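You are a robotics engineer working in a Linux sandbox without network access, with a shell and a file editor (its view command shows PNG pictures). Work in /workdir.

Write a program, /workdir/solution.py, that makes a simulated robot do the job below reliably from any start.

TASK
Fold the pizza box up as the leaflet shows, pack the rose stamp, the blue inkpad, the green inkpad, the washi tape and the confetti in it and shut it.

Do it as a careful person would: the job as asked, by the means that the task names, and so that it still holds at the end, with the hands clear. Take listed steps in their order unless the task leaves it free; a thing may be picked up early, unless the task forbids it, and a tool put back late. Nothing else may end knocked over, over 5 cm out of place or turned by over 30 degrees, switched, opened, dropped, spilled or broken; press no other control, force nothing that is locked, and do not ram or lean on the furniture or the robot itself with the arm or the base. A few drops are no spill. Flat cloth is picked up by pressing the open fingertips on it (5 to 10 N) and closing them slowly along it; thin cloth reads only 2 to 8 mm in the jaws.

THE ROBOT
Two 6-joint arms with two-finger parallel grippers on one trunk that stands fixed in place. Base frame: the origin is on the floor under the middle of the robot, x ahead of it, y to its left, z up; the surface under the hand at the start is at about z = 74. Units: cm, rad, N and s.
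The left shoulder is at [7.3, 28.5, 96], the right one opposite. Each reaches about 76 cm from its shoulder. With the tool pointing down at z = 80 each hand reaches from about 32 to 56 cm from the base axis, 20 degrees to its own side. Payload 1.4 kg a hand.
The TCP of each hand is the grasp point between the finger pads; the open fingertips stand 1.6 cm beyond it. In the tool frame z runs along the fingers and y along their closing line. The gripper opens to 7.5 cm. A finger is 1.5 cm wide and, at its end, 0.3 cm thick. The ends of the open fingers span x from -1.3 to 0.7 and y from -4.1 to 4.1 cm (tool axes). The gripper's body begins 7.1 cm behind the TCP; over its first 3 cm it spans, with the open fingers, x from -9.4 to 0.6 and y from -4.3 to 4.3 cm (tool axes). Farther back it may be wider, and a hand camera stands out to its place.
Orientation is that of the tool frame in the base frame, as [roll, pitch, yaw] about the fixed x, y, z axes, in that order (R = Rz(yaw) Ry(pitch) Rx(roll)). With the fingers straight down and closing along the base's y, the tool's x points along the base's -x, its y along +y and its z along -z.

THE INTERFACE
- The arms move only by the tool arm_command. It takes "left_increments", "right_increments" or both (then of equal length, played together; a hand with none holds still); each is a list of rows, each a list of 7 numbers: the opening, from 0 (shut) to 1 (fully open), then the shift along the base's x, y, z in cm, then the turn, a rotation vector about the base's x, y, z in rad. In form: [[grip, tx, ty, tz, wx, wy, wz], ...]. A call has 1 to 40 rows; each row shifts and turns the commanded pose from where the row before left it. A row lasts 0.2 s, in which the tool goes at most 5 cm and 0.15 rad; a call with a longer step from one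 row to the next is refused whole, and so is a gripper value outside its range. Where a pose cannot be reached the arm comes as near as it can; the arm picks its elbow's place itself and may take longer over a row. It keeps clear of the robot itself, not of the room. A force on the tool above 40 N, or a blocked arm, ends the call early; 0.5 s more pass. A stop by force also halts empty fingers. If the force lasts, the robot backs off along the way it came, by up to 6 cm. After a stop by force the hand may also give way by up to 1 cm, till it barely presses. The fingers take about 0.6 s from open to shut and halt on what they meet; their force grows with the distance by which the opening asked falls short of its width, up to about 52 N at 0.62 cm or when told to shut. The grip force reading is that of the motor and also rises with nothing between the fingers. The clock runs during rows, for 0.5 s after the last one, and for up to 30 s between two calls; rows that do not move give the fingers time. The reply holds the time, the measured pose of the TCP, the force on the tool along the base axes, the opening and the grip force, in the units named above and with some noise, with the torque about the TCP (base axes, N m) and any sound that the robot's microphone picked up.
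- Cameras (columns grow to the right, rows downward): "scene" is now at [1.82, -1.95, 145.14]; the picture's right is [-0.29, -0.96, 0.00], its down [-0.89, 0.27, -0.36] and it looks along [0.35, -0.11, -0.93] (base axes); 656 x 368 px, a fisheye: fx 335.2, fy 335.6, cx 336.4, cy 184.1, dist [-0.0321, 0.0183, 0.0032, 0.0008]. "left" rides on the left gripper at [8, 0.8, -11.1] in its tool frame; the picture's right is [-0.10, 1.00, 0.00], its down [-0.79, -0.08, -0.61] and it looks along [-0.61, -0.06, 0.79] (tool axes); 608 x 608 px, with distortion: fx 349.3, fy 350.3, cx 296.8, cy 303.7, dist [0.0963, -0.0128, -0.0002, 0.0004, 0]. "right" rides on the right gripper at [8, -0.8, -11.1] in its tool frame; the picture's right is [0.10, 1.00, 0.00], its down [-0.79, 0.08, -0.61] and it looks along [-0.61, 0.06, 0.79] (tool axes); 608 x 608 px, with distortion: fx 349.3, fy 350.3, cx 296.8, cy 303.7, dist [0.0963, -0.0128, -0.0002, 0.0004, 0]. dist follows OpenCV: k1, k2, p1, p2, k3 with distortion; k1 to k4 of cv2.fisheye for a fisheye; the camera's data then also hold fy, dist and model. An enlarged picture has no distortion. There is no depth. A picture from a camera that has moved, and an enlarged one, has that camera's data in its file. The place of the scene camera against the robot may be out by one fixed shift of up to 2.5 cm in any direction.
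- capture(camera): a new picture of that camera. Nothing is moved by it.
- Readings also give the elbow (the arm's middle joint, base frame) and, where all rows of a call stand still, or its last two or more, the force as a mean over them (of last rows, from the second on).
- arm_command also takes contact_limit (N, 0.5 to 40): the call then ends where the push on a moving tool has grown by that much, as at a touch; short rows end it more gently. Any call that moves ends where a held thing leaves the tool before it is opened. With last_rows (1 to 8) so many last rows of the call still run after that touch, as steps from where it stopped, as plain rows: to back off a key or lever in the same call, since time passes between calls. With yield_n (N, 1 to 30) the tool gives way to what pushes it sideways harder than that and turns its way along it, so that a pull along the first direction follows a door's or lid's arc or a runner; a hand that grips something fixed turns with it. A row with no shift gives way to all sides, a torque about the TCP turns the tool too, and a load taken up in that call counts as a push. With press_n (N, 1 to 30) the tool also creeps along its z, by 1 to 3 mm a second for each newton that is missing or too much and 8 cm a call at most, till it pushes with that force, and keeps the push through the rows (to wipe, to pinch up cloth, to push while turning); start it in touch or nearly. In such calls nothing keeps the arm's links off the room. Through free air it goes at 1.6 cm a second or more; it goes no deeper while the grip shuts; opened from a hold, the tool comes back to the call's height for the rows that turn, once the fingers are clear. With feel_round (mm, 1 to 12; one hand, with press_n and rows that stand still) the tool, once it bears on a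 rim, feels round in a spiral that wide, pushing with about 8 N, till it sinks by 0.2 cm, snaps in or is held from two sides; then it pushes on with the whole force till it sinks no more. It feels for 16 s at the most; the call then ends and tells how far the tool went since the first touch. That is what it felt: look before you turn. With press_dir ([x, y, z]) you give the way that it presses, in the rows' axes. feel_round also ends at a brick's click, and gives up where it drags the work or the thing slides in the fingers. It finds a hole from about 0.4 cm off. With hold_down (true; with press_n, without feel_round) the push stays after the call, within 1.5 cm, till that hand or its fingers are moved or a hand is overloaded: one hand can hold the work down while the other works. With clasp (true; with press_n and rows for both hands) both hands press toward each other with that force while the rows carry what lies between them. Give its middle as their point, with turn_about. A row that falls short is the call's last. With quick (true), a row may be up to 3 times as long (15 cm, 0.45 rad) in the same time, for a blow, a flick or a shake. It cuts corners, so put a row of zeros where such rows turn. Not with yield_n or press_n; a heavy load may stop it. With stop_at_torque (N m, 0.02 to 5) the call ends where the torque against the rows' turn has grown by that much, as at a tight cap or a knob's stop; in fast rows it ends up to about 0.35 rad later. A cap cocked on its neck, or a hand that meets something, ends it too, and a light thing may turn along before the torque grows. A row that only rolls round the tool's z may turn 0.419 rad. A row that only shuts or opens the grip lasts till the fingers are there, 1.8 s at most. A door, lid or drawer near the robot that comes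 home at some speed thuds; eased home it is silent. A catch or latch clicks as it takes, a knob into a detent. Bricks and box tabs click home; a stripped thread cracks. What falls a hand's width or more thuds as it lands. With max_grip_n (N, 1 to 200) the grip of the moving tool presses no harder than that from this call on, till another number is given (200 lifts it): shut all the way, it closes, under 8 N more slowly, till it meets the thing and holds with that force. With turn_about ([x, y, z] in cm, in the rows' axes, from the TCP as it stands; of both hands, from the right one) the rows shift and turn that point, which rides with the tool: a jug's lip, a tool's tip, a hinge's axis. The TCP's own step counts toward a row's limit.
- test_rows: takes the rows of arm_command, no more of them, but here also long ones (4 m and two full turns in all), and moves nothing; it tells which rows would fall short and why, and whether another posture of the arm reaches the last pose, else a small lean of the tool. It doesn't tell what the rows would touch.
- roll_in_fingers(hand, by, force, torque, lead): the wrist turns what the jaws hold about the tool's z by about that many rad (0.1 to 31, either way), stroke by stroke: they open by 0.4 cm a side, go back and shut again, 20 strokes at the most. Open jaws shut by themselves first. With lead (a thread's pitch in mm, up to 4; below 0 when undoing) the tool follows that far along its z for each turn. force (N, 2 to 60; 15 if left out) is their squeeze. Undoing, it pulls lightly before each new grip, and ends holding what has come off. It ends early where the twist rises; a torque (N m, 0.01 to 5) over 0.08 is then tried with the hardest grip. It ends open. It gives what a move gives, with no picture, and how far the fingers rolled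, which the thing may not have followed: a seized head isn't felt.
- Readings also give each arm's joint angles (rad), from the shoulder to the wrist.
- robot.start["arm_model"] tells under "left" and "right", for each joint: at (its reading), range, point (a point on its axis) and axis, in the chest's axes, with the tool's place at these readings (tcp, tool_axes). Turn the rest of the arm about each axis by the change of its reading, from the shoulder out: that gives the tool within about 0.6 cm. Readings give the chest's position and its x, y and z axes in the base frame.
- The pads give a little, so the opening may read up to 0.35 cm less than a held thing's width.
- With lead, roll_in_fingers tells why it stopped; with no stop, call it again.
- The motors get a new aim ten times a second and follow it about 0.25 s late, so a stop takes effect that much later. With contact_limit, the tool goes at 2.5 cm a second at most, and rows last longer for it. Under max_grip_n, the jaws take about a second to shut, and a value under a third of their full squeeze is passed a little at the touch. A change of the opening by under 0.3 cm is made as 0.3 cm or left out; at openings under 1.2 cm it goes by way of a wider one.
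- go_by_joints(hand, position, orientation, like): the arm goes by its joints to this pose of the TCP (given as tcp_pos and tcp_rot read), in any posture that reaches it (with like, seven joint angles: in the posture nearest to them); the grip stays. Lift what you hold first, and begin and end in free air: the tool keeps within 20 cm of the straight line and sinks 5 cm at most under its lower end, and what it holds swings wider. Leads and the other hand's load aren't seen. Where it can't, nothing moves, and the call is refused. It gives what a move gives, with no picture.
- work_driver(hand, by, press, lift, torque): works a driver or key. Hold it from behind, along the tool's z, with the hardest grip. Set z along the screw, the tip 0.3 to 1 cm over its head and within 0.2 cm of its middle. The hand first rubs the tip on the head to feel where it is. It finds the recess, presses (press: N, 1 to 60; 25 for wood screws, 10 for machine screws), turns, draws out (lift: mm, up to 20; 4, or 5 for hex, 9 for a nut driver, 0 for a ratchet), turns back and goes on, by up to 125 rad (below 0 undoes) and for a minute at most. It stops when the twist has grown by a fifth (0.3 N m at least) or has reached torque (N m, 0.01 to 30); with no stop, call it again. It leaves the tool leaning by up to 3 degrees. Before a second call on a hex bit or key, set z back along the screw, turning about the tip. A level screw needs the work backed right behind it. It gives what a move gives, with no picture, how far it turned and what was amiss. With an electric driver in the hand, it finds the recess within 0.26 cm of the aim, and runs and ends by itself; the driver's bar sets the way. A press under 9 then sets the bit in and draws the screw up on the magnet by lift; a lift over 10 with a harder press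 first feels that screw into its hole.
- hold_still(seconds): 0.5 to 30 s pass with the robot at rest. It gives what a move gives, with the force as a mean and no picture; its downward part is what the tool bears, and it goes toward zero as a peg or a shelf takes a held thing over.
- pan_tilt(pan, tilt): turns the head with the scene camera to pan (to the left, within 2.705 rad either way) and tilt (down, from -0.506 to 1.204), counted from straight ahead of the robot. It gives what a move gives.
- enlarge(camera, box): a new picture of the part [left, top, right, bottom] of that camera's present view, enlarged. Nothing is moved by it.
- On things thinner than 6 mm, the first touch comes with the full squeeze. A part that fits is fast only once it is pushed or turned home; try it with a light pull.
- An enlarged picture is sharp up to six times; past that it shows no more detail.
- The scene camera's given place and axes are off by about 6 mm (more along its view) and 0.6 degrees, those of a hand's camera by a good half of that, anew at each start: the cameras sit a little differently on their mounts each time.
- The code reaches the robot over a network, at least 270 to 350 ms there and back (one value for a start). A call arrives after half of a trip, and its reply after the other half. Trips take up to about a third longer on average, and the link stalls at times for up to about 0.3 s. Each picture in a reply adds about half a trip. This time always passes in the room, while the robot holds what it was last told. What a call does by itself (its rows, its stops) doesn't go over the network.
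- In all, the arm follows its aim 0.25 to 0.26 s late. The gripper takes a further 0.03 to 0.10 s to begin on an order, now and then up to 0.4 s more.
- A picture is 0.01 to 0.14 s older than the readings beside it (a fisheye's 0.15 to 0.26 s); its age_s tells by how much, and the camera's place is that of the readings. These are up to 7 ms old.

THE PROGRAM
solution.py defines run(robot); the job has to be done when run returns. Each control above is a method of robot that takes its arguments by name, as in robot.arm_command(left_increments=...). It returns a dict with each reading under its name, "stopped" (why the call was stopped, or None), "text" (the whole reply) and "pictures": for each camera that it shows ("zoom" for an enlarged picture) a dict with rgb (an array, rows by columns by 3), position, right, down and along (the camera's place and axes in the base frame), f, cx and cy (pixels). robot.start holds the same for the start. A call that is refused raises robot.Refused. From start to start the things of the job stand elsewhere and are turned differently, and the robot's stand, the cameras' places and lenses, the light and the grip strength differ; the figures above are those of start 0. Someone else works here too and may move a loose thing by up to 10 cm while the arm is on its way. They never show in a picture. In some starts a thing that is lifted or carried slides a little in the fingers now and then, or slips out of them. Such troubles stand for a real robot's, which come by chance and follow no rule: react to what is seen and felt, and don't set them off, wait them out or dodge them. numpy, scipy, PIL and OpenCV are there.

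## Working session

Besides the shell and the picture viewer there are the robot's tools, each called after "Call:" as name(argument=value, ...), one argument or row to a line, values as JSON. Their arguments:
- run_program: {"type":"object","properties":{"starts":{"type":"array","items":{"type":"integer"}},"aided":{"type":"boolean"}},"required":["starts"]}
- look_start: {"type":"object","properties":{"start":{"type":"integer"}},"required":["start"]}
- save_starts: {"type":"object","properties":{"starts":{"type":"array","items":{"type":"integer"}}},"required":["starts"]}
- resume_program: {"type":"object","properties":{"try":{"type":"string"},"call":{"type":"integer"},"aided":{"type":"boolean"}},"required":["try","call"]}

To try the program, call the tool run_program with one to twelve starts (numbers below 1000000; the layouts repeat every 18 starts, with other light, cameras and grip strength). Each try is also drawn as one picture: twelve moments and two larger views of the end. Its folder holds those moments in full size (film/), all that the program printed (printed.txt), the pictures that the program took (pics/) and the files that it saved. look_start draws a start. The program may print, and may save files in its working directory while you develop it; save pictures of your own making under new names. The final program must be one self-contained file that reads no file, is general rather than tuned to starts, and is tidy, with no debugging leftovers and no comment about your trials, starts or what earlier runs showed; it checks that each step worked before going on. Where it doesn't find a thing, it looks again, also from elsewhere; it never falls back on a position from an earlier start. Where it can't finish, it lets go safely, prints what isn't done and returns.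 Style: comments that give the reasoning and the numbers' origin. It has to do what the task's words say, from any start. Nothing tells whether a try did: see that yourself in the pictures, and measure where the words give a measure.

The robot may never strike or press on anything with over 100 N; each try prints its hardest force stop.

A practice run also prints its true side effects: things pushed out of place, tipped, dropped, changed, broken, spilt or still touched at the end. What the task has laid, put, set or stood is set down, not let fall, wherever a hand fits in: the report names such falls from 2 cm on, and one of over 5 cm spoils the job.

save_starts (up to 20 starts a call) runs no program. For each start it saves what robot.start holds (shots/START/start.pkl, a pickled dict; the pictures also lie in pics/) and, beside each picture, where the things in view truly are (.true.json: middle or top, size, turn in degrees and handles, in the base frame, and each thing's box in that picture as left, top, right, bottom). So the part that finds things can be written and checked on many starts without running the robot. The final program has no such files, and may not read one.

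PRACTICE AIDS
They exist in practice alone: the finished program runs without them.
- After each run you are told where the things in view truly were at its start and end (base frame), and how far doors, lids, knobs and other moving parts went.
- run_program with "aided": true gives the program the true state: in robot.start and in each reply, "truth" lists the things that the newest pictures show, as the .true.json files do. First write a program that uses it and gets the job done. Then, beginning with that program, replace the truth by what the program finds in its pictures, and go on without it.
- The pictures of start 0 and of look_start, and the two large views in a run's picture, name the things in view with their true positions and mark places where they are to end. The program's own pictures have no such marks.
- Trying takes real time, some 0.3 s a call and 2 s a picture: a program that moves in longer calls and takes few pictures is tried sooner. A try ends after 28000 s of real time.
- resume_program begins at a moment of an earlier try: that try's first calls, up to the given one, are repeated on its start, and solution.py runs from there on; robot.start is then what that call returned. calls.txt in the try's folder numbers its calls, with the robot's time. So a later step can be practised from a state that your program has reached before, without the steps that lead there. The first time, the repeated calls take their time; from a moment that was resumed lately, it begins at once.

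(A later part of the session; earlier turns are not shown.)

```bash
cd /workdir; wc -l src/*.py; cat mk.sh rs.sh sm.sh; cat src/a_base.py src/b_box.py
```

```text
   179 src/a_base.py
   122 src/b_box.py
   270 src/c_vision.py
   217 src/d_belief.py
   240 src/e_arms.py
   126 src/f_eyes.py
    72 src/g_section.py
   276 src/h_crease.py
   266 src/i_tray.py
   226 src/j_lid.py
   267 src/k_goods.py
    58 src/l_run.py
  2319 total
#!/bin/bash
# mk.sh [dev files...]
cat src/*.py > solution.py
if [ -n "$1" ]; then cat devlib.py "$@" >> solution.py; fi
#!/bin/bash
# rs.sh devfile run call
echo "RUN,CALL='$2',$3" > w/args.py; ./mk.sh w/args.py $1; python -c "import ast;ast.parse(open('solution.py').read())"; date
#!/bin/bash
# summary of troubles in a run folder
for d in "$@"; do echo "## $d"; grep -E "=====|trying again|STOP|ROUTE|not done|folded, packed|Error|while letting|lid is|False" $d/log.txt | sed 's/ | .*\(\[[^]]*\]\) z/ \1 z/' | cut -c1-${W:-170}; done
import math
import re
from collections import namedtuple
from functools import lru_cache

import cv2
import numpy as np
from scipy import ndimage
from scipy.spatial import ConvexHull, cKDTree
from scipy.spatial.transform import Rotation

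UP = np.array([0.0, 0.0, 1.0])
HANDS = ("left", "right")
TABLE = 74.0
TRAY_FLOOR, TRAY_RIM, GOODS_TOP = 0.4, 1.2, 2.4  # heights over the table
OPEN = 7.5  # the jaws' full opening
TIP = 1.6  # from the TCP to the fingers' ends


class Trouble(Exception):
    """A step did not go as planned; the caller backs off, looks and tries again."""


class Lost(Trouble):
    """The box is not where it was believed to be."""


class GiveUp(Exception):
    """A step has used up its tries."""


# ---------------------------------------------------------------- geometry

def unit(v):
    v = np.asarray(v, float)
    return v / np.maximum(np.linalg.norm(v, axis=-1, keepdims=True), 1e-12)


def cross(a, b):
    return np.array([a[1] * b[2] - a[2] * b[1], a[2] * b[0] - a[0] * b[2], a[0] * b[1] - a[1] * b[0]])


def dots(a, b):
    return (a * b).sum(-1)


def sin(degrees):
    return math.sin(math.radians(degrees))


def cos(degrees):
    return math.cos(math.radians(degrees))


def turn(vector):
    """Rotation matrix of a rotation vector."""
    return cv2.Rodrigues(np.asarray(vector, float))[0]


def turn_of(matrix):
    """Rotation vector of a rotation matrix."""
    return Rotation.from_matrix(matrix).as_rotvec()


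def angle_about(axis, a, b):
    """The angle (rad) about an axis that takes direction a to direction b."""
    return math.atan2(axis @ cross(a, b), a @ b - (axis @ a) * (axis @ b))


def axes(z, x):
    """Tool axes with the fingers along z and the camera side as near to x as can be."""
    z = unit(z)
    x = unit(np.asarray(x, float) - z * np.dot(x, z))
    return np.column_stack([x, cross(z, x), z])


def corners(xs, ys, zs):
    return np.array([(x, y, z) for x in xs for y in ys for z in zs], float)


def hand_parts(gap):
    """Convex parts of a hand in tool axes, from the fingers' ends: two fingers, housing, wrist, camera.

    The sizes are those of the robot's description; the fingers' taper (2.6 cm thick and 7.5 cm
    deep at their root, straight on the camera's side) is as the hand cameras show it."""
    parts = [np.vstack([corners((-0.7, 0.5), (s * gap / 2, s * (gap / 2 + 0.3)), (0,)),
                        corners((-6.8, 0.7), (s * gap / 2, s * (gap / 2 + 2.6)), (-7.9,))]) for s in (-1, 1)]
    half = max(4.6, gap / 2 + 2.6)
    return parts + [corners((-9.4, 1.0), (-half, half), (-7.9, -12.0)), corners((-8.0, -0.5), (-3.5, 3.5), (-12.0, -23.0)),
                    corners((1.0, 10.5), (-2.2, 2.2), (-11.5, -15.5))]


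@lru_cache(maxsize=None)
def hand_faces(gap):
    return [ConvexHull(part).equations for part in hand_parts(gap)]


def clearance(tip, R, gap, points):
    """About how far a hand is from the nearest of these points; negative if one is inside it."""
    local = (points - tip) @ R
    return min((local @ faces[:, :3].T + faces[:, 3]).max(1).min() for faces in hand_faces(round(gap * 2) / 2))


def hand_points(tip, R, gap):
    """Points on a hand's parts: their corners and the thirds between them."""
    return tip + np.vstack([((2 * part[:, None] + part) / 3).reshape(-1, 3) for part in hand_parts(gap)]) @ R.T


class Chain:
    """Kinematics of one arm, from robot.start["arm_model"], for the point between the fingers' ends."""

    # Link masses (kg) of a light arm of this size; they only shape the sag that Belief learns.
    MASS = np.array([0.15, 1.24, 0.85, 0.46, 0.35, 0.55])

    def __init__(self, start, hand):
        model = start["arm_model"][hand]
        used = [i for i, (low, high) in enumerate(model["range"]) if high > low]
        chest, chest_axes = np.array(start["chest position"], float), np.array(start["chest axes"], float)
        self.at = np.array(model["at"])[used]
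        self.low, self.high = np.array(model["range"])[used].T
        self.points = np.array(model["point"])[used] @ chest_axes + chest
        self.dirs = unit(np.array(model["axis"])[used] @ chest_axes)
        u, _, vt = np.linalg.svd((np.array(model["tool_axes"]) @ chest_axes).T)
        self.tool = u @ vt
        self.tip = np.array(model["tcp"]) @ chest_axes + chest + TIP * self.tool[:, 2]
        p, a = self.points, self.dirs
        self.wrist = p[5] + a[5] * ((p[4] - p[5]) @ a[5])  # where the last two axes meet
        self.upper, self.fore = p[2] - p[1], p[3] - p[2]
        self.bend = angle_about(a[2], self.upper, self.fore)
        self.handed = np.sign(a[4] @ cross(a[3], a[5]))
        self.low[2] = self.at[2] - self.bend + 0.15  # short of the stretched elbow, which is singular

    def forward(self, q):
        """The tip, the tool axes, and each joint's point and axis at the joint angles q."""
        R, t = np.eye(3), np.zeros(3)
        points, dirs = np.empty((6, 3)), np.empty((6, 3))
        for i in range(6):
            points[i], dirs[i] = R @ self.points[i] + t, R @ self.dirs[i]
            step = turn(dirs[i] * (q[i] - self.at[i]))
            R, t = step @ R, step @ (t - points[i]) + points[i]
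        return R @ self.tip + t, R @ self.tool, points, dirs

    def inverse(self, tip, R):
        """Joint angles (elbow up) for a pose; they lie beyond the ranges where it can't be reached.

        The wrist lies in the plane of the three pitch joints, which fixes the first joint; the
        tool's axis then fixes the wrist's joints, and the law of cosines the elbow."""
        p, a = self.points, self.dirs
        change = R @ self.tool.T
        wrist = tip + change @ (self.wrist - self.tip)
        swing = angle_about(a[0], self.wrist - p[0], wrist - p[0])
        back = turn(-swing * a[0])
        wrist, change = p[0] + back @ (wrist - p[0]), back @ change
        roll_axis = change @ a[5]
        pitch = angle_about(a[3], a[4], self.handed * cross(a[3], roll_axis))
        pitched = turn(pitch * a[3])
        yaw = angle_about(a[4], a[5], pitched.T @ roll_axis)
        x = self.tool[:, 0]
        roll = angle_about(a[5], x, turn(-yaw * a[4]) @ pitched.T @ change @ x)
        span = wrist + pitched @ (p[3] - self.wrist) - p[1]
        upper, fore = self.upper @ self.upper, self.fore @ self.fore
        cosine = (span @ span - upper - fore) / (2 * math.sqrt(upper * fore))
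        elbow = (math.acos(max(cosine, -1)) if cosine < 1 else 1 - cosine) - self.bend
        shoulder = angle_about(a[1], self.upper + turn(elbow * a[2]) @ self.fore, span)
        q = self.at + [swing, shoulder, elbow, pitch - shoulder - elbow, yaw, roll]
        middle = (self.low + self.high) / 2
        return middle + (q - middle + math.pi) % (2 * math.pi) - math.pi

    def room(self, q):
        """How far (rad) the nearest joint is from the end of its range; negative beyond it."""
        return float(np.minimum(q - self.low, self.high - q).min())

    def weight(self, q):
        """The torque (N m) of the arm's own weight on each joint."""
        _, R, p, a = self.forward(q)
        middles = np.vstack([p[0], (p[1:5] + p[2:6]) / 2, p[5] + 3 * R[:, 2]])
        return np.array([a[i] @ cross(self.MASS[i:] @ (middles[i:] - p[i]), -0.0981 * UP) for i in range(6)])


# ---------------------------------------------------------------- the blank

# The blank, in its own frame: u across (right side at +u), v from the front wall toward the lid,
# origin under the middle of the bottom. Each panel: parent, a point on its crease, the crease's
# axis (a positive angle folds it up and in) and its outline as it lies flat.
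CARD = 0.16
RIM_STEP = 0.5  # between the points by which an outline is compared with a picture


def _both(half):
    return half + [(-u, v) for u, v in reversed(half)]


def _panels():
    panels = {
        "bottom": (None, None, None, _both([(8.13, -7.06), (8.13, 7.06)])),
        "front": ("bottom", (0, -7.06), (-1, 0), _both([(8.2, -12.3), (8.2, -7.06)])),
        "top": ("front", (0, -12.23), (-1, 0), _both([(7.9, -12.81), (7.9, -12.23)])),
        "inner": ("top", (0, -12.81), (-1, 0), _both(
            [(2.7, -17.9), (2.95, -18.17), (6.05, -18.17), (6.3, -17.9), (7.6, -17.9), (7.88, -12.81)])),
        "back": ("bottom", (0, 7.06), (1, 0), _both([(8.15, 7.06), (8.15, 12.3)])),
        "lid": ("back", (0, 12.2), (1, 0), _both([(7.78, 12.2), (7.78, 25.5)])),
        "flap": ("lid", (0, 25.4), (1, 0), _both([(7.3, 25.4), (6.1, 29.95)])),
    }
    for s, name in ((-1, "L"), (1, "R")):
        def mirrored(points):
            return [(s * u, v) for u, v in points][::s]
        panels["side" + name] = ("bottom", (s * 8.13, 0), (0, -s), mirrored(
            [(8.13, -6.88), (13.3, -6.88), (13.3, 6.88), (8.13, 6.88)]))
        ear = [(8.4, 6.78), (13.15, 6.78), (13.15, 10.75), (12.15, 12.75), (8.4, 12.75)]
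        panels["earB" + name] = ("side" + name, (0, 6.78), (1, 0), mirrored(ear))
        panels["earF" + name] = ("side" + name, (0, -6.78), (-1, 0), mirrored([(u, -v) for u, v in ear[::-1]]))
        panels["wing" + name] = ("lid", (s * 7.66, 0), (0, -s), mirrored(
            [(7.66, 12.85), (8.55, 13.0), (9.45, 13.55), (10.35, 14.5), (11.25, 15.85), (12.15, 17.6),
             (12.15, 23.3), (7.66, 25.0)]))
    return panels


PANELS = _panels()
NAMES = list(PANELS)
INDEX = {name: k for k, name in enumerate(NAMES)}
OUTLINES = [np.array(PANELS[name][3], np.float32) for name in NAMES]


def _carried():
    """CARRIED[k, j]: panel k turns with the crease of panel j."""
    carried = np.zeros((len(NAMES), len(NAMES)))
    for k, name in enumerate(NAMES[1:], 1):
        carried[k] = carried[INDEX[PANELS[name][0]]]
        carried[k, k] = 1
    return carried


def _sides(outline):
    """Each side of an anticlockwise outline: its start, its run and its outward direction."""
    run = np.roll(outline, -1, 0) - outline
    return outline, run, unit(run[:, ::-1] * (1, -1))


def _rim():
    """Points along all outlines: panel, place, outward direction, and whether the edge is a cut one."""
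    rim = []
    for k, name in enumerate(NAMES):
        kin = [OUTLINES[INDEX[n]] for n in NAMES if PANELS[n][0] == name or n == PANELS[name][0]]
        for start, run, out in zip(*_sides(OUTLINES[k])):
            count = int(np.linalg.norm(run) / RIM_STEP)
            for point in start + run * (np.arange(count)[:, None] + 0.5) / max(count, 1):
                cut = all(cv2.pointPolygonTest(o, tuple(point + 0.1 * out), False) < 0 for o in kin)
                rim.append((k, [*point, CARD / 2], [*out, 0.0], cut))
    return [np.array(column) for column in zip(*rim)]


CARRIED = _carried()
HULLS = [_sides(cv2.convexHull(outline)[:, 0]) for outline in OUTLINES]
RIM_PANEL, RIM_POINT, RIM_OUT, RIM_CUT = _rim()
PIVOTS = np.array([[*(PANELS[name][1] or (0, 0)), CARD / 2] for name in NAMES])
CREASES = np.array([[*(PANELS[name][2] or (0, 0)), 0.0] for name in NAMES])


class Shape:
    """The blank at a place (x, y, yaw in rad) with its creases at given angles (degrees, as NAMES).

    R[k] and t[k] take the flat points of panel k to the base frame."""

    def __init__(self, place, angles):
        self.R, self.t = np.empty((len(NAMES), 3, 3)), np.empty((len(NAMES), 3))
        self.R[0], self.t[0] = turn(place[2] * UP), (place[0], place[1], TABLE)
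        for k, name in enumerate(NAMES[1:], 1):
            parent = INDEX[PANELS[name][0]]
            fold = turn(math.radians(angles[k]) * CREASES[k])
            self.R[k] = self.R[parent] @ fold
            self.t[k] = self.R[parent] @ (PIVOTS[k] - fold @ PIVOTS[k]) + self.t[parent]

    def outline(self, k):
        return np.c_[OUTLINES[k], np.full(len(OUTLINES[k]), CARD / 2)] @ self.R[k].T + self.t[k]

    def rim(self):
        """The rim's points, with their outward directions and their panels' normals."""
        R = self.R[RIM_PANEL]
        return (np.einsum("nij,nj->ni", R, RIM_POINT) + self.t[RIM_PANEL],
                np.einsum("nij,nj->ni", R, RIM_OUT), R[:, :, 2])

    def points(self):
        """Points all over the card: the rim, and the rim drawn in toward each panel's middle."""
        rim = self.rim()[0]
        middles = np.array([self.outline(k).mean(0) for k in range(len(NAMES))])[RIM_PANEL]
        return np.vstack([rim[::2], ((rim + middles) / 2)[::4]])

    def hits(self, eye, points):
        """For each line of sight and panel, how far behind the point it meets that panel (inf: nowhere)."""
        rays = points - eye
        length = np.linalg.norm(rays, axis=1)
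        behind = np.full((len(points), len(NAMES)), np.inf)
        for k, (start, _, out) in enumerate(HULLS):
            origin, local = (eye - self.t[k]) @ self.R[k], rays @ self.R[k]
            share = (CARD / 2 - origin[2]) / np.where(np.abs(local[:, 2]) < 1e-6, 1e-6, local[:, 2])
            spot = origin[:2] + share[:, None] * local[:, :2]
            inside = (share > 0) & (spot @ out.T <= dots(start, out)).all(1)
            behind[inside, k] = ((share - 1) * length)[inside]
        return behind
```

```bash
cd /workdir; cat src/e_arms.py
```

```text
# ---------------------------------------------------------------- moving the arms

# Where the middle of the fingers' ends is to be, with the force (N) and moment (N cm) to give there.
Pose = namedtuple("Pose", "tip R gap force moment", defaults=(np.zeros(3), np.zeros(3)))
Posture = namedtuple("Posture", "q gap")

# The robot's own platform ends 16 cm ahead, 12 to 15 cm over the table; the arms stand on it.
BODY = np.vstack([corners((8, 12, 16), np.arange(-42, 43, 2), (86, 89)),
                  corners((6, 11), (-35, -30, -25, 25, 30, 35), (92, 96, 100))])
NOTHING = np.array([[0.0, 0.0, -100.0]])  # a point that is in no hand's way


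def raised(pose, height):
    """The same pose, higher up and with no push."""
    return Pose(pose.tip + height * UP, pose.R, pose.gap)


def other(hand):
    return HANDS[1 - HANDS.index(hand)]


LAST_EASE = [0]


def first_good(options, rating, enough):
    """The first option that rates well enough, or else the first that rates about as well as any."""
    tried = []
    for option in options:
        tried.append((rating(option), option))
        if tried[-1][0] > enough:
            break
    best = max(rate for rate, _ in tried)
    LAST_EASE[0], option = next(pair for pair in tried if pair[0] >= best - 0.025)
    return option


class Arms:
    """Moves the hands to true poses. The joints are springs, so a push is asked for by aiming past it."""

    STIFFNESS = np.array([80.0, 80.0, 80.0, 10.0, 10.0, 10.0])  # N m a rad, from pressing on the table
    FRICTION = np.array([2.3, 6.0, 3.5, 4.0, 4.0, 4.5]) * 1e-3  # rad that each joint trails its aim

    def __init__(self, robot):
        self.robot = robot
        self.chains = {hand: Chain(robot.start, hand) for hand in HANDS}
        self.belief = Belief(self.chains)
        self.clutter = np.empty((0, 3))  # points on the leaflet, the tray and all else on the table
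        self.heard = ""
        self.carrying = False
        self.posture = {}
        self.read(robot.start)
        self.gap = {hand: min(OPEN, self.posture[hand].gap) for hand in HANDS}
        self.bias = {hand: np.zeros(6) for hand in HANDS}
        self.aim, self.sent, self.slip = {}, {}, {}
        self.start_over()

    def read(self, reply):
        self.reply = reply
        for hand in HANDS:
            R = Rotation.from_euler("xyz", reply[hand + "_tcp_rot"]).as_matrix()
            q = self.chains[hand].inverse(np.array(reply[hand + "_tcp_pos"]) + TIP * R[:, 2], R)
            self.posture[hand] = Posture(q, reply[hand + "_finger_gap"])
        self.heard += "".join(line for line in reply["text"].splitlines() if line.startswith("heard"))

    def start_over(self):
        """At the start and after a stop, the commanded pose is the measured one."""
        for hand in HANDS:
            self.aim[hand] = self.sent[hand] = self.posture[hand].q
            self.slip[hand] = np.zeros(6)

    def pose(self, hand):
        tip, R, _, _ = self.belief.arm(hand, self.posture[hand].q)
        return Pose(tip, R, self.gap[hand])

    def trim(self, hand):
        """With the hand at rest in free air, take out part of its lag; all of it, if that is no mere friction."""
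        lag = self.aim[hand] - self.posture[hand].q
        self.bias[hand] = self.bias[hand] + np.where(np.abs(lag) > 0.025, 0.8, 0.3) * lag

    def joints(self, hand, pose):
        """The joint angles to aim at for a true pose and push."""
        chain = self.chains[hand]
        true = chain.inverse(pose.tip, pose.R)
        q = true - self.belief.joint_error(hand, true - self.belief.joint_error(hand, true))
        _, _, points, dirs = chain.forward(true)
        torque = (np.cross(dirs, pose.tip - points) @ pose.force + dirs @ pose.moment) / 100
        return q + torque * (1 / self.STIFFNESS + Belief.SAG)

    def ease(self, hand, poses, avoid=NOTHING):
        """How comfortably the hand takes all these poses: the least room (rad) in a joint's range,
        with 10 cm of space round the hand counting as one rad."""
        least = np.inf
        for pose in poses:
            near = self.clutter[np.abs(self.clutter - pose.tip).max(1) < 20]
            bulk = pose.tip + np.vstack(hand_parts(pose.gap)[2:]) @ pose.R.T
            space = min(clearance(*pose[:3], BODY) - 1, clearance(*pose[:3], np.vstack([near, avoid])),
                        bulk[:, 2].min() - TABLE)
            least = min(least, self.chains[hand].room(self.joints(hand, pose)), space / 10)
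            if least < -0.3:
                break
        return least

    def choose(self, hand, options, poses_for, avoid=NOTHING, enough=0.1):
        """The first option whose poses the hand takes with ease."""
        return first_good(options, lambda option: self.ease(hand, poses_for(option), avoid), enough)

    def between(self, hand, q0, q1, step):
        """Postures from q0 to q1 that keep a row to this many cm and under the 0.15 rad allowed."""
        count = 1
        while True:
            qs = q0 + (q1 - q0) * np.linspace(0, 1, count + 1)[:, None]
            poses = [self.chains[hand].forward(q)[:2] for q in qs]
            worst = max(max(np.linalg.norm(b[0] - a[0]) / step, np.linalg.norm(turn_of(b[1] @ a[1].T)) / 0.125)
                        for a, b in zip(poses, poses[1:]))
            if worst <= 1:
                return qs[1:]
            count = max(count + 1, int(count * worst))

    def nearest(self, hand, pose):
        """The joint angles to aim at for a pose. Where the shoulder, elbow or wrist would pass
        its range, the hand leans about its tip, which so keeps its place."""
        chain, q = self.chains[hand], self.joints(hand, pose)
        low, high, axis = chain.low + 0.03, chain.high - 0.03, chain.forward(q)[3][1]
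        for lean in sorted(np.arange(-25, 26) * 0.02, key=abs):
            leaned = self.joints(hand, pose._replace(R=turn(lean * axis) @ pose.R))
            if ((low <= leaned) & (leaned <= high))[1:4].all():
                return np.clip(leaned, low, high)
        return np.clip(q, low, high)

    def track(self, hand, poses, step, beyond=0.25):
        """Postures, one a row, through these poses, which may lie so many rad beyond a joint's range."""
        track = [Posture(self.aim[hand], self.gap[hand])]
        for pose in poses:
            if self.chains[hand].room(self.joints(hand, pose)) < -beyond:
                raise Trouble(f"the {hand} hand can't reach {np.round(pose.tip, 1)}")
            qs = self.between(hand, track[-1].q, self.nearest(hand, pose), step)
            track += map(Posture, qs, np.linspace(track[-1].gap, pose.gap, len(qs) + 1)[1:])
        return track[1:]

    def row(self, hand, posture):
        """The row that takes a hand on to a posture. Each joint is aimed ahead by its friction."""
        chain = self.chains[hand]
        self.slip[hand] = np.clip(self.slip[hand] + (posture.q - self.aim[hand]) / 0.005, -1, 1)
        q = np.clip(posture.q + self.slip[hand] * self.FRICTION + self.bias[hand], chain.low + 0.01, chain.high - 0.01)
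        tip0, R0, _, _ = chain.forward(self.sent[hand])
        while True:
            tip, R, _, _ = chain.forward(q)
            shift, spin = tip - tip0 - TIP * (R[:, 2] - R0[:, 2]), turn_of(R @ R0.T)
            if np.linalg.norm(shift) < 4.95 and np.linalg.norm(spin) < 0.149:
                break
            q = q + 0.1 * (self.sent[hand] - q)  # too long after a new trim or a stop; the next row catches up
        self.aim[hand], self.sent[hand], self.gap[hand] = posture.q, q, posture.gap
        return [float(x) for x in (np.clip(posture.gap / OPEN, 0, 1), *shift, *spin)]

    def play(self, tracks, hold=0, squeeze=None):
        """Run one track a hand, then stand for some rows.

        Card that slides along both pads makes the robot stop as if it had lost a load. Unless
        a hand does carry something, both go on from there."""
        count, done = max(map(len, tracks.values())) + hold, 0
        options = {} if squeeze is None else {"max_grip_n": squeeze}
        while done < count:
            batch = range(done, min(done + 40, count))
            rows = {hand + "_increments": [self.row(hand, track[min(i, len(track) - 1)]) for i in batch]
                    for hand, track in tracks.items()}
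            try:
                self.read(self.robot.arm_command(**rows, **options))
                stop = self.reply["stopped"] or ("out of reach" if "out of reach" in self.reply["text"] else "")
            except self.robot.Refused as refusal:
                stop = str(refusal)
            done = batch.stop
            if stop:
                tracks = {hand: tracks.get(hand, [Posture(self.aim[hand], self.gap[hand])]) for hand in HANDS}
                self.start_over()
                slid = re.search(r"row (\d+).*held thing left", stop)
                if self.carrying or not slid:
                    raise Trouble(stop)
                done, count = batch.start + int(slid[1]) - 1, count + 1

    def move(self, hand, *poses, step=4.0, hold=0, squeeze=None):
        self.play({hand: self.track(hand, poses, step)}, hold, squeeze)

    def grip(self, hand, gap, squeeze, hold=4):
        """Work the jaws alone; they take about a second under a set squeeze."""
        self.play({hand: [Posture(self.aim[hand], gap)]}, hold, squeeze)
        return self.posture[hand].gap

    def route(self, hand, goal, things):
        """A track to a pose that keeps clear of these points, the table, the body and the other hand.

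        It is the straight one in the joints if that will do, else one that rises or draws back
        first and comes down or in at the end. Nearness at either end can't be helped."""
        here = self.pose(hand)
        partner = self.pose(other(hand))
        points = np.vstack([things, BODY, hand_points(*partner[:3])])

        def space(tip, R, gap):
            return min(clearance(tip, R, gap, points), hand_points(tip, R, gap)[:, 2].min() - TABLE)

        def ways(pose):
            return [[]] + [[Pose(pose.tip + length * way, pose.R, pose.gap)] for length in (4, 8, 13)
                           for way in (UP, -pose.R[:, 2])]

        ends = [(pose.tip, space(*pose[:3])) for pose in (here, goal)]
        vias = [a + b for a in ways(here) for b in ways(goal)]
        vias.sort(key=lambda via: sum(np.linalg.norm(b.tip - a.tip) for a, b in zip([here] + via, via + [goal])))
        home = self.lookout(hand, here.gap)
        vias += [a + [home] + b for a in ways(here)[3:] for b in ways(goal)[3:]]
        best = -np.inf, None
        for via in vias:
            if via and self.ease(hand, via) < 0:
                continue
            track = self.track(hand, via + [goal], 4.2)
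            margin = np.inf
            for q, gap in track:
                tip, R, _, _ = self.belief.arm(hand, q)
                wanted = min(2.0, *(near - 0.3 + 0.15 * np.linalg.norm(tip - end) for end, near in ends))
                margin = min(margin, space(tip, R, gap) - wanted)
                if margin < best[0]:
                    break
            best = max(best, (margin, track), key=lambda pair: pair[0])
            if margin >= 0:
                break
        if best[0] < -0.5:
            self.note("ROUTE", hand, best[0], [near for _, near in ends])
        return best[1]

    @staticmethod
    def lookout(hand, gap):
        """A pose high up in front of the arm, from which everything else can be reached."""
        s = 1 if hand == "left" else -1
        return Pose(np.array([34.0, 26.0 * s, 99.0]), axes((0.35, 0, -1), (-1, 0, 0)), gap)

    @staticmethod
    def parking(hand):
        """A pose out to the side, where the arm hides nothing of the work from the head's camera."""
        s = 1 if hand == "left" else -1
        return Pose(np.array([24.0, 50.0 * s, 98.0]), axes((0.15, 0.15 * s, -1), (-0.7, -0.7 * s, 0)), OPEN)
```

```bash
cd /workdir; cat src/f_eyes.py src/g_section.py src/h_crease.py
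```

```text
# ---------------------------------------------------------------- looking

class Eyes(Arms):
    """Takes pictures and keeps the belief in step with them."""

    HEAD_POSES = ((0.15, 1.1), (0.4, 1.05), (-0.15, 1.15))  # pan and tilt; the first shows the whole work

    def __init__(self, robot):
        super().__init__(robot)
        self.fingers_seen = dict.fromkeys(HANDS, 0)
        self.table = None
        self.head = None  # the head's camera, as a view of the whole table

    def things(self):
        return np.vstack([self.belief.shape().points(), self.clutter])

    def travel(self, hand, pose, squeeze=None):
        self.play({hand: self.route(hand, pose, self.things())}, squeeze=squeeze)

    def park(self, *hands):
        self.play({hand: self.route(hand, self.parking(hand), self.things()) for hand in hands}, squeeze=40)

    def picture(self, camera):
        view = View(self.robot.capture(camera=camera)["pictures"][camera])
        if camera in HANDS and self.fingers_seen[camera] < 3 and self.posture[camera].gap > 7:
            self.fingers_seen[camera] += self.belief.see_fingers(view, camera, self.posture[camera])
        return view

    def close_up(self, points):
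        """An enlarged picture of these points from the head's camera."""
        pixels = self.head.project(points)
        low, high = np.maximum(pixels.min(0) - 15, 0), np.minimum(pixels.max(0) + 15, self.head.size - 1)
        if (high - low).min() < 20:
            raise Trouble("that lies outside the head camera's view")
        return View(self.robot.enlarge(camera="scene", box=[int(x) for x in (*low, *high)])["pictures"]["zoom"])

    def overview(self):
        """The whole table from the head."""
        self.head = self.picture("scene")
        self.belief.camera(self.head, "scene", self.posture)
        return self.head

    def see_from_head(self, share=0.55):
        return self.belief.see(self.close_up(self.belief.shape().points()), "scene", self.posture, share)

    def find_box(self, swing, share):
        """Search the whole table for the box, turned by up to so many degrees from what is believed."""
        belief = self.belief
        yaws = (belief.place[2] + np.radians(np.arange(-swing, swing + 1, 5)) + math.pi) % (2 * math.pi) - math.pi
        belief.put_box(search_box(self.overview(), belief.angles, yaws))
        return self.see_from_head(share)

    def in_any_of(self, states, fit):
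        """Fit the box with its creases as believed, or else near the angles of each of these states.
        The best fit is kept; False if there is none."""
        belief = self.belief
        before, fits = belief.memory(), []
        for state in states or [{}]:
            for name, angle in state.items():
                belief.expect(name, angle, 9)
            if fit():
                fits.append((belief.score, belief.memory()))
            belief.recall(before)
        if fits:
            belief.recall(max(fits, key=lambda found: found[0])[1])
        return bool(fits)

    def map_table(self):
        self.table = Table(self.overview(), self.belief.shape())
        self.clutter = self.table.points

    def survey(self, *states, swing=50):
        """With the arms out of the way, find the box and map what else is on the table."""
        self.park(*HANDS)
        for pan, tilt in self.HEAD_POSES:
            self.read(self.robot.pan_tilt(pan=pan, tilt=tilt))
            self.read(self.robot.hold_still(seconds=0.5))
            if self.in_any_of(states, lambda: self.find_box(swing, 0.65 if states else 0.55)):
                return self.map_table()
            self.belief.relax(np.maximum(2 * self.belief.doubt, 3), folded=-90)
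            swing = 180
        raise GiveUp("the box can't be found")

    def inspect(self, *states):
        """Take the arms away and look at the whole box, whose creases creep and whose place may have changed."""
        self.park(*HANDS)
        self.belief.relax(5)
        if not self.in_any_of(states, lambda: self.see_from_head(0.7)):
            self.survey(*states)

    def see(self, hand, share=0.55):
        """Fit the box to a picture from a hand at rest; if it isn't where it was, search near there."""
        view = self.picture(hand)
        p, R = view.p, view.R
        for doubt in (2, 6):
            self.belief.relax(doubt)
            if self.belief.see(view, hand, self.posture, share):
                return True
            view.p, view.R = p, R
            self.belief.loosen(2, 6)
        return False

    def look(self, hand, share=0.55):
        self.trim(hand)
        if not self.see(hand, share):
            raise Lost(f"the {hand} hand doesn't see the box where it should be")

    def look_round(self, hand, roll):
        """Hold a hand over the box with its camera turned so many degrees from the arm's side."""
        middle = np.array([*self.belief.place[:2], TABLE])
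        outward = unit((middle - self.chains[hand].points[0]) * (1, 1, 0))
        camera = turn(math.radians(roll) * UP) @ -outward

        def pose(back, lean):
            return Pose(middle - back * outward + 3 * camera + 12 * UP, axes(sin(lean) * outward - cos(lean) * UP, camera), OPEN)

        options = [(back, lean) for back in (0, 5, 10, 15) for lean in (0, 20, 35)]
        self.travel(hand, pose(*self.choose(hand, options, lambda o: [pose(*o)], self.belief.shape().points(), 0.2)))

    def get_bearings(self):
        """Each hand looks at the blank from a few sides, which shows most of its arm's errors."""
        for hand, rolls in (("left", (0, 70, -70)), ("right", (0, 50, -50))):
            for roll in rolls:
                self.look_round(hand, roll)
                self.look(hand)
            self.park(hand)
# ---------------------------------------------------------------- poses at a crease

WIDE = 7.4  # the opening used for work, just short of the jaws' stop

# For each crease that is worked on: its middle, the way to the card's middle, and the panel's width.
SECTIONS = {
    "sideL": ((-8.13, 0), (1, 0), 5.17), "sideR": ((8.13, 0), (-1, 0), 5.17),
    "wingL": ((-7.66, 20.4), (1, 0), 4.49), "wingR": ((7.66, 20.4), (-1, 0), 4.49),
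    "flap": ((0, 25.4), (0, -1), 4.55), "front": ((0, -7.06), (0, 1), 5.17), "back": ((0, 7.06), (0, -1), 5.14),
}


def ray(angle):
    """In a section: the way along a panel that is folded up by this angle."""
    return np.array([-cos(angle), sin(angle)])


def face(angle):
    """In a section: the way that such a panel's inner face looks."""
    return np.array([sin(angle), cos(angle)])


def along_panels(*panels, off=0.0):
    """In a section: the end of a chain of (length, crease angle), off the last panel to its inner side."""
    point, total = np.array([0, CARD / 2]), 0.0
    for length, angle in panels:
        total += angle
        point = point + length * ray(total)
    return point + off * face(total)


def in_box(place, u, v, z=0.0):
    return (place[0], place[1], TABLE) + turn(place[2] * UP) @ (u, v, z)


class Section:
    """The upright plane across a crease, in which a fold is planned: x runs inward from the crease, z up.

    The jaws close within that plane, with an inner and an outer finger. The hand's camera points
    to one side along the crease; the hand may lean that way, and work off the crease's middle."""

    def __init__(self, place, name, side=1, lean=0.0, shift=0.0):
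        middle, inward, self.width = SECTIONS[name]
        self.plane = np.array([turn(place[2] * UP) @ (*inward, 0), UP])
        self.along = side * cross(UP, self.plane[0])
        self.origin = in_box(place, *middle) + shift * self.along
        self.lean = lean
        self.at = lambda place: Section(place, name, side, lean, shift)

    def jaws(self, tilt, gap, inner=None, outer=None, on_inner=(0, 0), on_outer=(0, 0), shut=False):
        """The pose with one finger's end at a given point and the hand tilted inward by so many
        degrees, each finger pushing with a given force. Shut, the jaws squeeze what keeps that gap."""
        half = face(90 + tilt) * gap / 2
        middle = inner - half if outer is None else outer + half
        down = -ray(90 + tilt) @ self.plane
        tip = self.origin + middle @ self.plane - 0.5 * abs(sin(self.lean)) * down  # its corner leads
        R = axes(cos(self.lean) * down - sin(self.lean) * self.along, self.along)
        a, b = on_inner @ self.plane, on_outer @ self.plane
        return Pose(tip, R, 0.0 if shut else gap, a + b, cross(half @ self.plane, a - b))

    def span(self, inner, outer, **pushes):
        """The pose with the two fingers' ends at these points."""
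        x, z = np.subtract(inner, outer)
        return self.jaws(-math.degrees(math.atan2(z, x)), min(math.hypot(x, z), WIDE), inner=inner, **pushes)

    def fingers(self, pose, gap):
        """Where the inner and the outer finger's end are in a pose."""
        x, z = -self.plane @ pose.R[:, 2]
        middle, half = self.plane @ (pose.tip - self.origin), face(90 + math.degrees(math.atan2(x, z))) * gap / 2
        return middle + half, middle - half


# ---------------------------------------------------------------- breaking creases

class Creaser(Eyes):
    """Slides the box about, and breaks the creases of panels that lie flat on the table.

    The card springs back: folded to an angle, it stays at about 0.6 of it less 7 degrees. So a
    panel that is to stand upright has to be folded nearly flat onto its neighbour first."""

    def approach(self, hand, name, strokes, styles, height=6.0, avoid=NOTHING):
        """Choose the style (side, lean, shift, and what else the strokes take) in which the hand works
        at a crease most easily, hover over the first stroke and look. Gives the section as now seen."""
        def section(style):
            return Section(self.belief.place, name, *style[:3])

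        def poses(style):
            first, *rest = strokes(section(style), *style[3:])
            return [raised(first, height), first, *rest]

        style = self.choose(hand, styles, poses, avoid)
        self.note("style", name, style, LAST_EASE[0])
        self.hover(hand, lambda: poses(style)[0])
        return (section(style), *style[3:])

    def hover(self, hand, pose_now, squeeze=40):
        """Go to a pose that depends on the box's place, and look; again if that showed it elsewhere."""
        for _ in range(3):
            self.travel(hand, pose_now(), squeeze)
            self.look(hand)
            if np.linalg.norm(pose_now().tip - self.pose(hand).tip) < 1.5:
                return
        raise Trouble(f"the {hand} hand doesn't get over its work")

    def land(self, hand, pose):
        """Come down gently on the card or table, learn its height from the touch, then press in full."""
        share = 4 / np.linalg.norm(pose.force)
        self.move(hand, raised(pose, 1.2), step=2)
        self.move(hand, pose._replace(force=share * pose.force, moment=share * pose.moment), step=0.4, hold=1)
        tip = self.pose(hand).tip
        self.note("touch", tip - pose.tip)
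        if abs(tip[2] - pose.tip[2]) > 0.9:
            raise Trouble(f"the {hand} hand met no surface where it should have")
        self.belief.touch(hand, self.posture[hand].q, tip, pose.tip[2])
        self.move(hand, pose, hold=1)

    def take_off(self, hand, pose, height=7.0):
        """Ease off a pressing pose before rising, so that nothing is dragged along."""
        self.move(hand, raised(pose, 0.6), raised(pose, height), step=3)

    def misfit(self, places, best):
        """How badly the box, as it is now folded, would lie at each of these places (x, y, yaw).

        By the arms' joint ranges, both hands take all their poses with its middle near the best
        point and the lid straight to the left. But its low parts, and the finger that has yet to get at the
        edge of each flat panel, must be clear of the other things; and it must not tip off the table."""
        belief = self.belief
        card = Shape((0, 0, 0), belief.angles).points()
        needs = [card[card[:, 2] < TABLE + 3, :2], [(0, -8.5 if belief.fixed.any() else -11)]]
        for name, (middle, inward, width) in SECTIONS.items():
            if belief.angle(name) < 18 and name != "back":
                finger = middle - np.array(inward) * (13.7 if name == "front" else width + 1.5)
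                needs.append([finger + off * np.array(inward[::-1]) for off in (-2, 2)])

        def field_at(field, points):
            c, s = np.cos(places[:, 2:]), np.sin(places[:, 2:])
            u, v = np.transpose(points)
            return Table.lookup(field, np.stack([places[:, :1] + c * u - s * v, places[:, 1:2] + s * u + c * v], -1)).min(1)

        crowded = np.maximum(1.0 - field_at(self.table.free, np.vstack(needs)), 0)
        hanging = np.maximum(1.0 - field_at(self.table.inside, [(-8.1, -7), (-8.1, 25), (0, -20)]), 0)
        off = (places - (*best, -0.03)) / (1.2, 3.0, 0.06)
        return dots(off, off) + (6 * crowded) ** 2 + (3 * hanging) ** 2

    def carry(self, name, goal):
        """Take a raised side wall between the jaws and draw the box to another place (x, y, yaw)."""
        def strokes(cut, depth, tilt):
            return [self.astride(cut.at(place), 90 + tilt, tilt, CARD, depth, shut=True)
                    for place in np.linspace(self.belief.place, goal, 4)]

        tilts = (0,) if self.belief.fixed.any() else (-20, -12, -8) if self.belief.angle(name) < 48 else (-12, -20, 0)
        cut, depth, tilt, _ = self.take_edge(name, strokes, self.styles(*zip(tilts, tilts)))
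        poses = strokes(cut, depth, tilt)
        self.belief.loosen(3, 10)
        self.move("left", *[raised(pose, 0.3) for pose in poses], poses[-1], step=1.5, hold=1)
        self.belief.put_box(goal)
        self.belief.expect(name, max(self.belief.angle(name), 40), 8)
        self.release(cut.at(goal), tilt, depth)

    def settle(self, *best):
        """Move the box to the best place for the work, unless it lies nearly as well already
        or has no wall yet to be taken by."""
        belief = self.belief
        places = corners(np.arange(35, 44, 0.5), np.arange(7, 33, 0.75), np.arange(-0.2, 0.15, 0.04))
        for _ in range(2):
            misfit = self.misfit(np.vstack([belief.place, places]), best or (40, 15))
            goal = places[misfit[1:].argmin()]
            walls = [name for name in self.sides_by_reach(min(belief.place[0], goal[0])) if belief.angle(name) >= 18]
            if not walls or misfit[0] < misfit.min() + 4 or (np.abs(goal - belief.place) < (0.7, 0.7, 0.05)).all():
                return
            self.note("settle", belief.place, misfit[0], goal, misfit.min())
            self.carry(walls[0], goal)
            self.inspect()

    @staticmethod
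    def sides_by_reach(x):
        """The two side walls of a box this far ahead, the handier one first."""
        return ("sideL", "sideR") if x > 38 else ("sideR", "sideL")

    @staticmethod
    def styles(*extras):
        """Ways to hold the hand at a crease, the plainest first; extras are tried at each of them."""
        return [(side, lean, 0.0, *extra) for extra in extras or [()] for lean in (0, 12, -12, 24, -24) for side in (1, -1)]

    def lift(self, name):
        """Raise a flat panel's edge a little. One finger pins the card at the crease, the other
        closes on the panel's cut edge, and the hand tilts about the pinning finger."""
        def strokes(cut, tilt):
            return [cut.jaws(-1.7, WIDE, inner=(1.3, CARD), on_inner=(0, -12), on_outer=(0, -6)),
                    cut.jaws(tilt, 4.5, inner=(0, CARD), on_inner=(0, -10))]

        styles = sorted(self.styles((40,), (33,), (27,)), key=lambda style: abs(style[1]) > 20)
        cut, tilt = self.approach("left", name, strokes, styles)
        self.land("left", strokes(cut, tilt)[0])
        gap = self.grip("left", 0, 12, hold=5)
        self.note("lift", gap, cut.fingers(self.pose("left"), gap), tilt, cut.lean)
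        self.belief.expect(name, max(self.belief.angle(name), 0.4 * tilt), 7)
        self.belief.loosen(0.5, 2)
        if gap < 3:
            raise Trouble("the finger slid over the card's edge")
        x = cut.fingers(self.pose("left"), gap)[0][0]
        # The jaws go on closing, by up to a centimetre, as the edge creeps up the pad.
        self.move("left", *[cut.jaws(t, gap, inner=(x, CARD), on_inner=(0, t / 8 - 15))._replace(gap=gap - 1.1)
                            for t in np.linspace(0, tilt, 5)])
        self.note("lifted", self.posture["left"].gap)
        self.move("left", cut.jaws(tilt, gap, inner=(x, CARD), on_inner=(0, -4)), hold=2)
        self.move("left", cut.jaws(tilt, gap, inner=(x, CARD + 1)), cut.jaws(tilt, WIDE, inner=(x, 2)),
                  cut.jaws(tilt / 2, WIDE, inner=(x, 7)), squeeze=40)

    @staticmethod
    def astride(cut, angle, tilt, gap, depth, back=0.0, shut=False):
        """The outer finger reaches this far past the edge of a panel at an angle, and stands back from it."""
        x, z = along_panels((cut.width, angle)) - depth * ray(90 + tilt) - back * face(90 + tilt)
        return cut.jaws(tilt, gap, outer=(x, max(z, 0.25)), shut=shut)

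    def take_edge(self, name, strokes_after, styles, avoid=NOTHING):
        """Take a panel whose edge is off the table between the jaws. They lean outward, so that
        the outer finger gets under the edge and the panel stands up as they shut."""
        def depth(cut, tilt):
            return np.clip((cut.width * sin(self.belief.angle(name)) - 0.3) / cos(tilt), 1.2, 2.0)

        def strokes(cut, tilt, *more):
            return [self.astride(cut, self.belief.angle(name), tilt, 6, depth(cut, tilt), 1),
                    *strokes_after(cut, depth(cut, tilt), *more)]

        cut, tilt, *more = self.approach("left", name, strokes, styles, 5, avoid)
        angle, deep = self.belief.angle(name), depth(cut, tilt)
        between = min(angle - tilt, 80)  # the angle between the panel and the pads

        def gap(between):
            return deep * cos(between) / sin(between) + 0.2

        self.move("left", self.astride(cut, angle, tilt, 6, -0.5, 1), self.astride(cut, angle, tilt, 6, deep, 1),
                  self.astride(cut, angle, tilt, min(gap(between) + 1, 6), deep, 0.4), step=1.5)
        closing = [self.astride(cut, b + tilt, tilt, gap(b), deep) for b in np.linspace(between, 62, 4) if between < 62]
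        self.move("left", *closing, self.astride(cut, 78 + tilt, tilt, 0.5, deep, shut=True),
                  self.astride(cut, 90 + tilt, tilt, CARD, deep, shut=True), step=1, hold=3)
        self.belief.loosen(0.7, 3)
        self.note("pinch", self.posture["left"].gap, tilt, more, cut.lean)
        if not 0.07 < self.posture["left"].gap < 0.5:
            raise Trouble("the jaws missed the card")
        return (cut, deep, tilt, *more)

    def release(self, cut, tilt, depth):
        """Open the jaws round a panel that they hold, and draw them off it."""
        self.move("left", self.astride(cut, 90 + tilt, tilt, 3.4, depth, 1.9), hold=2)
        self.move("left", self.astride(cut, 90 + tilt, tilt, 3.4, depth - 5, 1.9))
        self.belief.loosen(1, 4)

    def bend(self, name):
        """Take a raised panel by its edge and fold it some 35 degrees past upright."""
        def strokes(cut, depth, tilt):
            return [self.astride(cut, 90 + tilt, tilt, CARD, depth)]

        styles = self.styles((-20, 38), (-12, 38), (-20, 32), (-12, 32), (-8, 27))
        cut, depth, start, tilt = self.take_edge(name, strokes, styles)
        self.move("left", *[self.astride(cut, 90 + t, t, CARD, depth, shut=True) for t in np.linspace(start, tilt, 7)[1:]])
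        self.note("bent")
        self.belief.expect(name, 0.6 * (90 + tilt) - 12, 8)
        # Let go of while bent, the card would shove the box away.
        self.move("left", *[self.astride(cut, 90 + t, t, CARD, depth, shut=True) for t in np.linspace(tilt, start, 5)[1:]])
        self.release(cut, start, depth)

    def nip(self, name, angle, force):
        """Fold a standing panel nearly flat. The inner finger pins the card just beyond where the
        panel's edge will come down, and the outer one closes in and presses the panel over."""
        def reach(cut):
            return float(np.clip(WIDE - 0.6 - cut.width * cos(self.belief.angle(name)), 3.0, cut.width + 0.1))

        def pressing(cut, pin, angle, push):
            outer = along_panels((0.57 * pin, angle), off=-CARD / 2)
            push = push * face(angle)
            return cut.span((pin, 0.3), outer, on_inner=(-push[0], -14 - push[1]), on_outer=push)

        def opened(cut, pin, tilt):
            return cut.jaws(tilt, WIDE - (tilt - 8) / 10 * pin / 5, inner=(pin, 0.2), on_inner=(0, -14))

        def strokes(cut):
            return [opened(cut, reach(cut), 8), pressing(cut, reach(cut), 120, 0)]

        cut, = self.approach("left", name, strokes, self.styles(), height=7)
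        pin = reach(cut)
        angle = min(angle, 165 - 10 * (cut.width - pin))  # else the edge would meet the inner finger
        self.land("left", opened(cut, pin, 8))
        way = [opened(cut, pin, tilt) for tilt in (8, 14, 21, 27)] + [pressing(cut, pin, 120, 0), pressing(cut, pin, 138, 1)]
        self.move("left", *way[1:], pressing(cut, pin, angle - 8, force / 2), hold=1)
        self.move("left", pressing(cut, pin, angle, force), hold=2)
        self.note("nip", pin, angle, force, cut.lean)
        self.belief.expect(name, 0.6 * angle - 10, 7)
        self.move("left", pressing(cut, pin, 150, 0), *way[::-1])
        self.take_off("left", way[0])
        self.belief.loosen(0.5, 2)

    def crease(self, name, least, over=150):
        """Work on a panel till it stands by itself at the least angle, folding it over to another.

        The hand leans outward at times, so near panels need room before the robot, and far ones reach."""
        nips = 0
        for _ in range(14):
            angle = self.belief.angle(name)
            self.note("angle", name, angle)
            if angle >= least - 3 * max(nips - 1, 0):
                return
            try:
                self.settle(38 if name.endswith("R") else 40, 15)
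                if angle < 18:
                    self.lift(name)
                elif angle < 48:
                    self.bend(name)
                else:
                    self.nip(name, over + 3 * nips, 5 + nips)
                    nips += 1
            except Trouble as trouble:
                self.belief.expect(name, self.belief.angle(name), 20)
                self.recover(trouble)
            self.inspect()
        raise GiveUp(f"the crease of the {name} doesn't hold")

    def let_go(self):
        """Open the jaws a little and draw the hands up from whatever they are at."""
        for hand in sorted(HANDS, key=lambda hand: -self.pose(hand).tip[2]):
            here = self.pose(hand)._replace(gap=min(WIDE, self.posture[hand].gap + 2))
            if np.linalg.norm(self.things() - here.tip, axis=1).min() < 6:
                way = (TABLE + 9 - here.tip[2]) * UP if here.tip[2] < TABLE + 6 else -4 * here.R[:, 2]
                rising = [Pose(here.tip + share * way, here.R, min(WIDE, here.gap + 2 * share)) for share in (0.25, 0.5, 0.75, 1)]
                for poses in ([here], rising, rising[-1:]):
                    try:
                        self.play({hand: self.track(hand, poses, 2, beyond=math.pi)}, hold=2, squeeze=40)
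                    except Trouble as trouble:
                        print(f"while letting go: {trouble}")

    def recover(self, trouble):
        print(f"trying again: {trouble}")
        self.belief.loosen(1, 4)
        self.let_go()

    def attempt(self, work, *what):
        """Try a piece of work, and look at what has come of it."""
        try:
            work(*what)
        except Trouble as trouble:
            self.recover(trouble)
        self.inspect()

    def note(self, *what):
        pass
```

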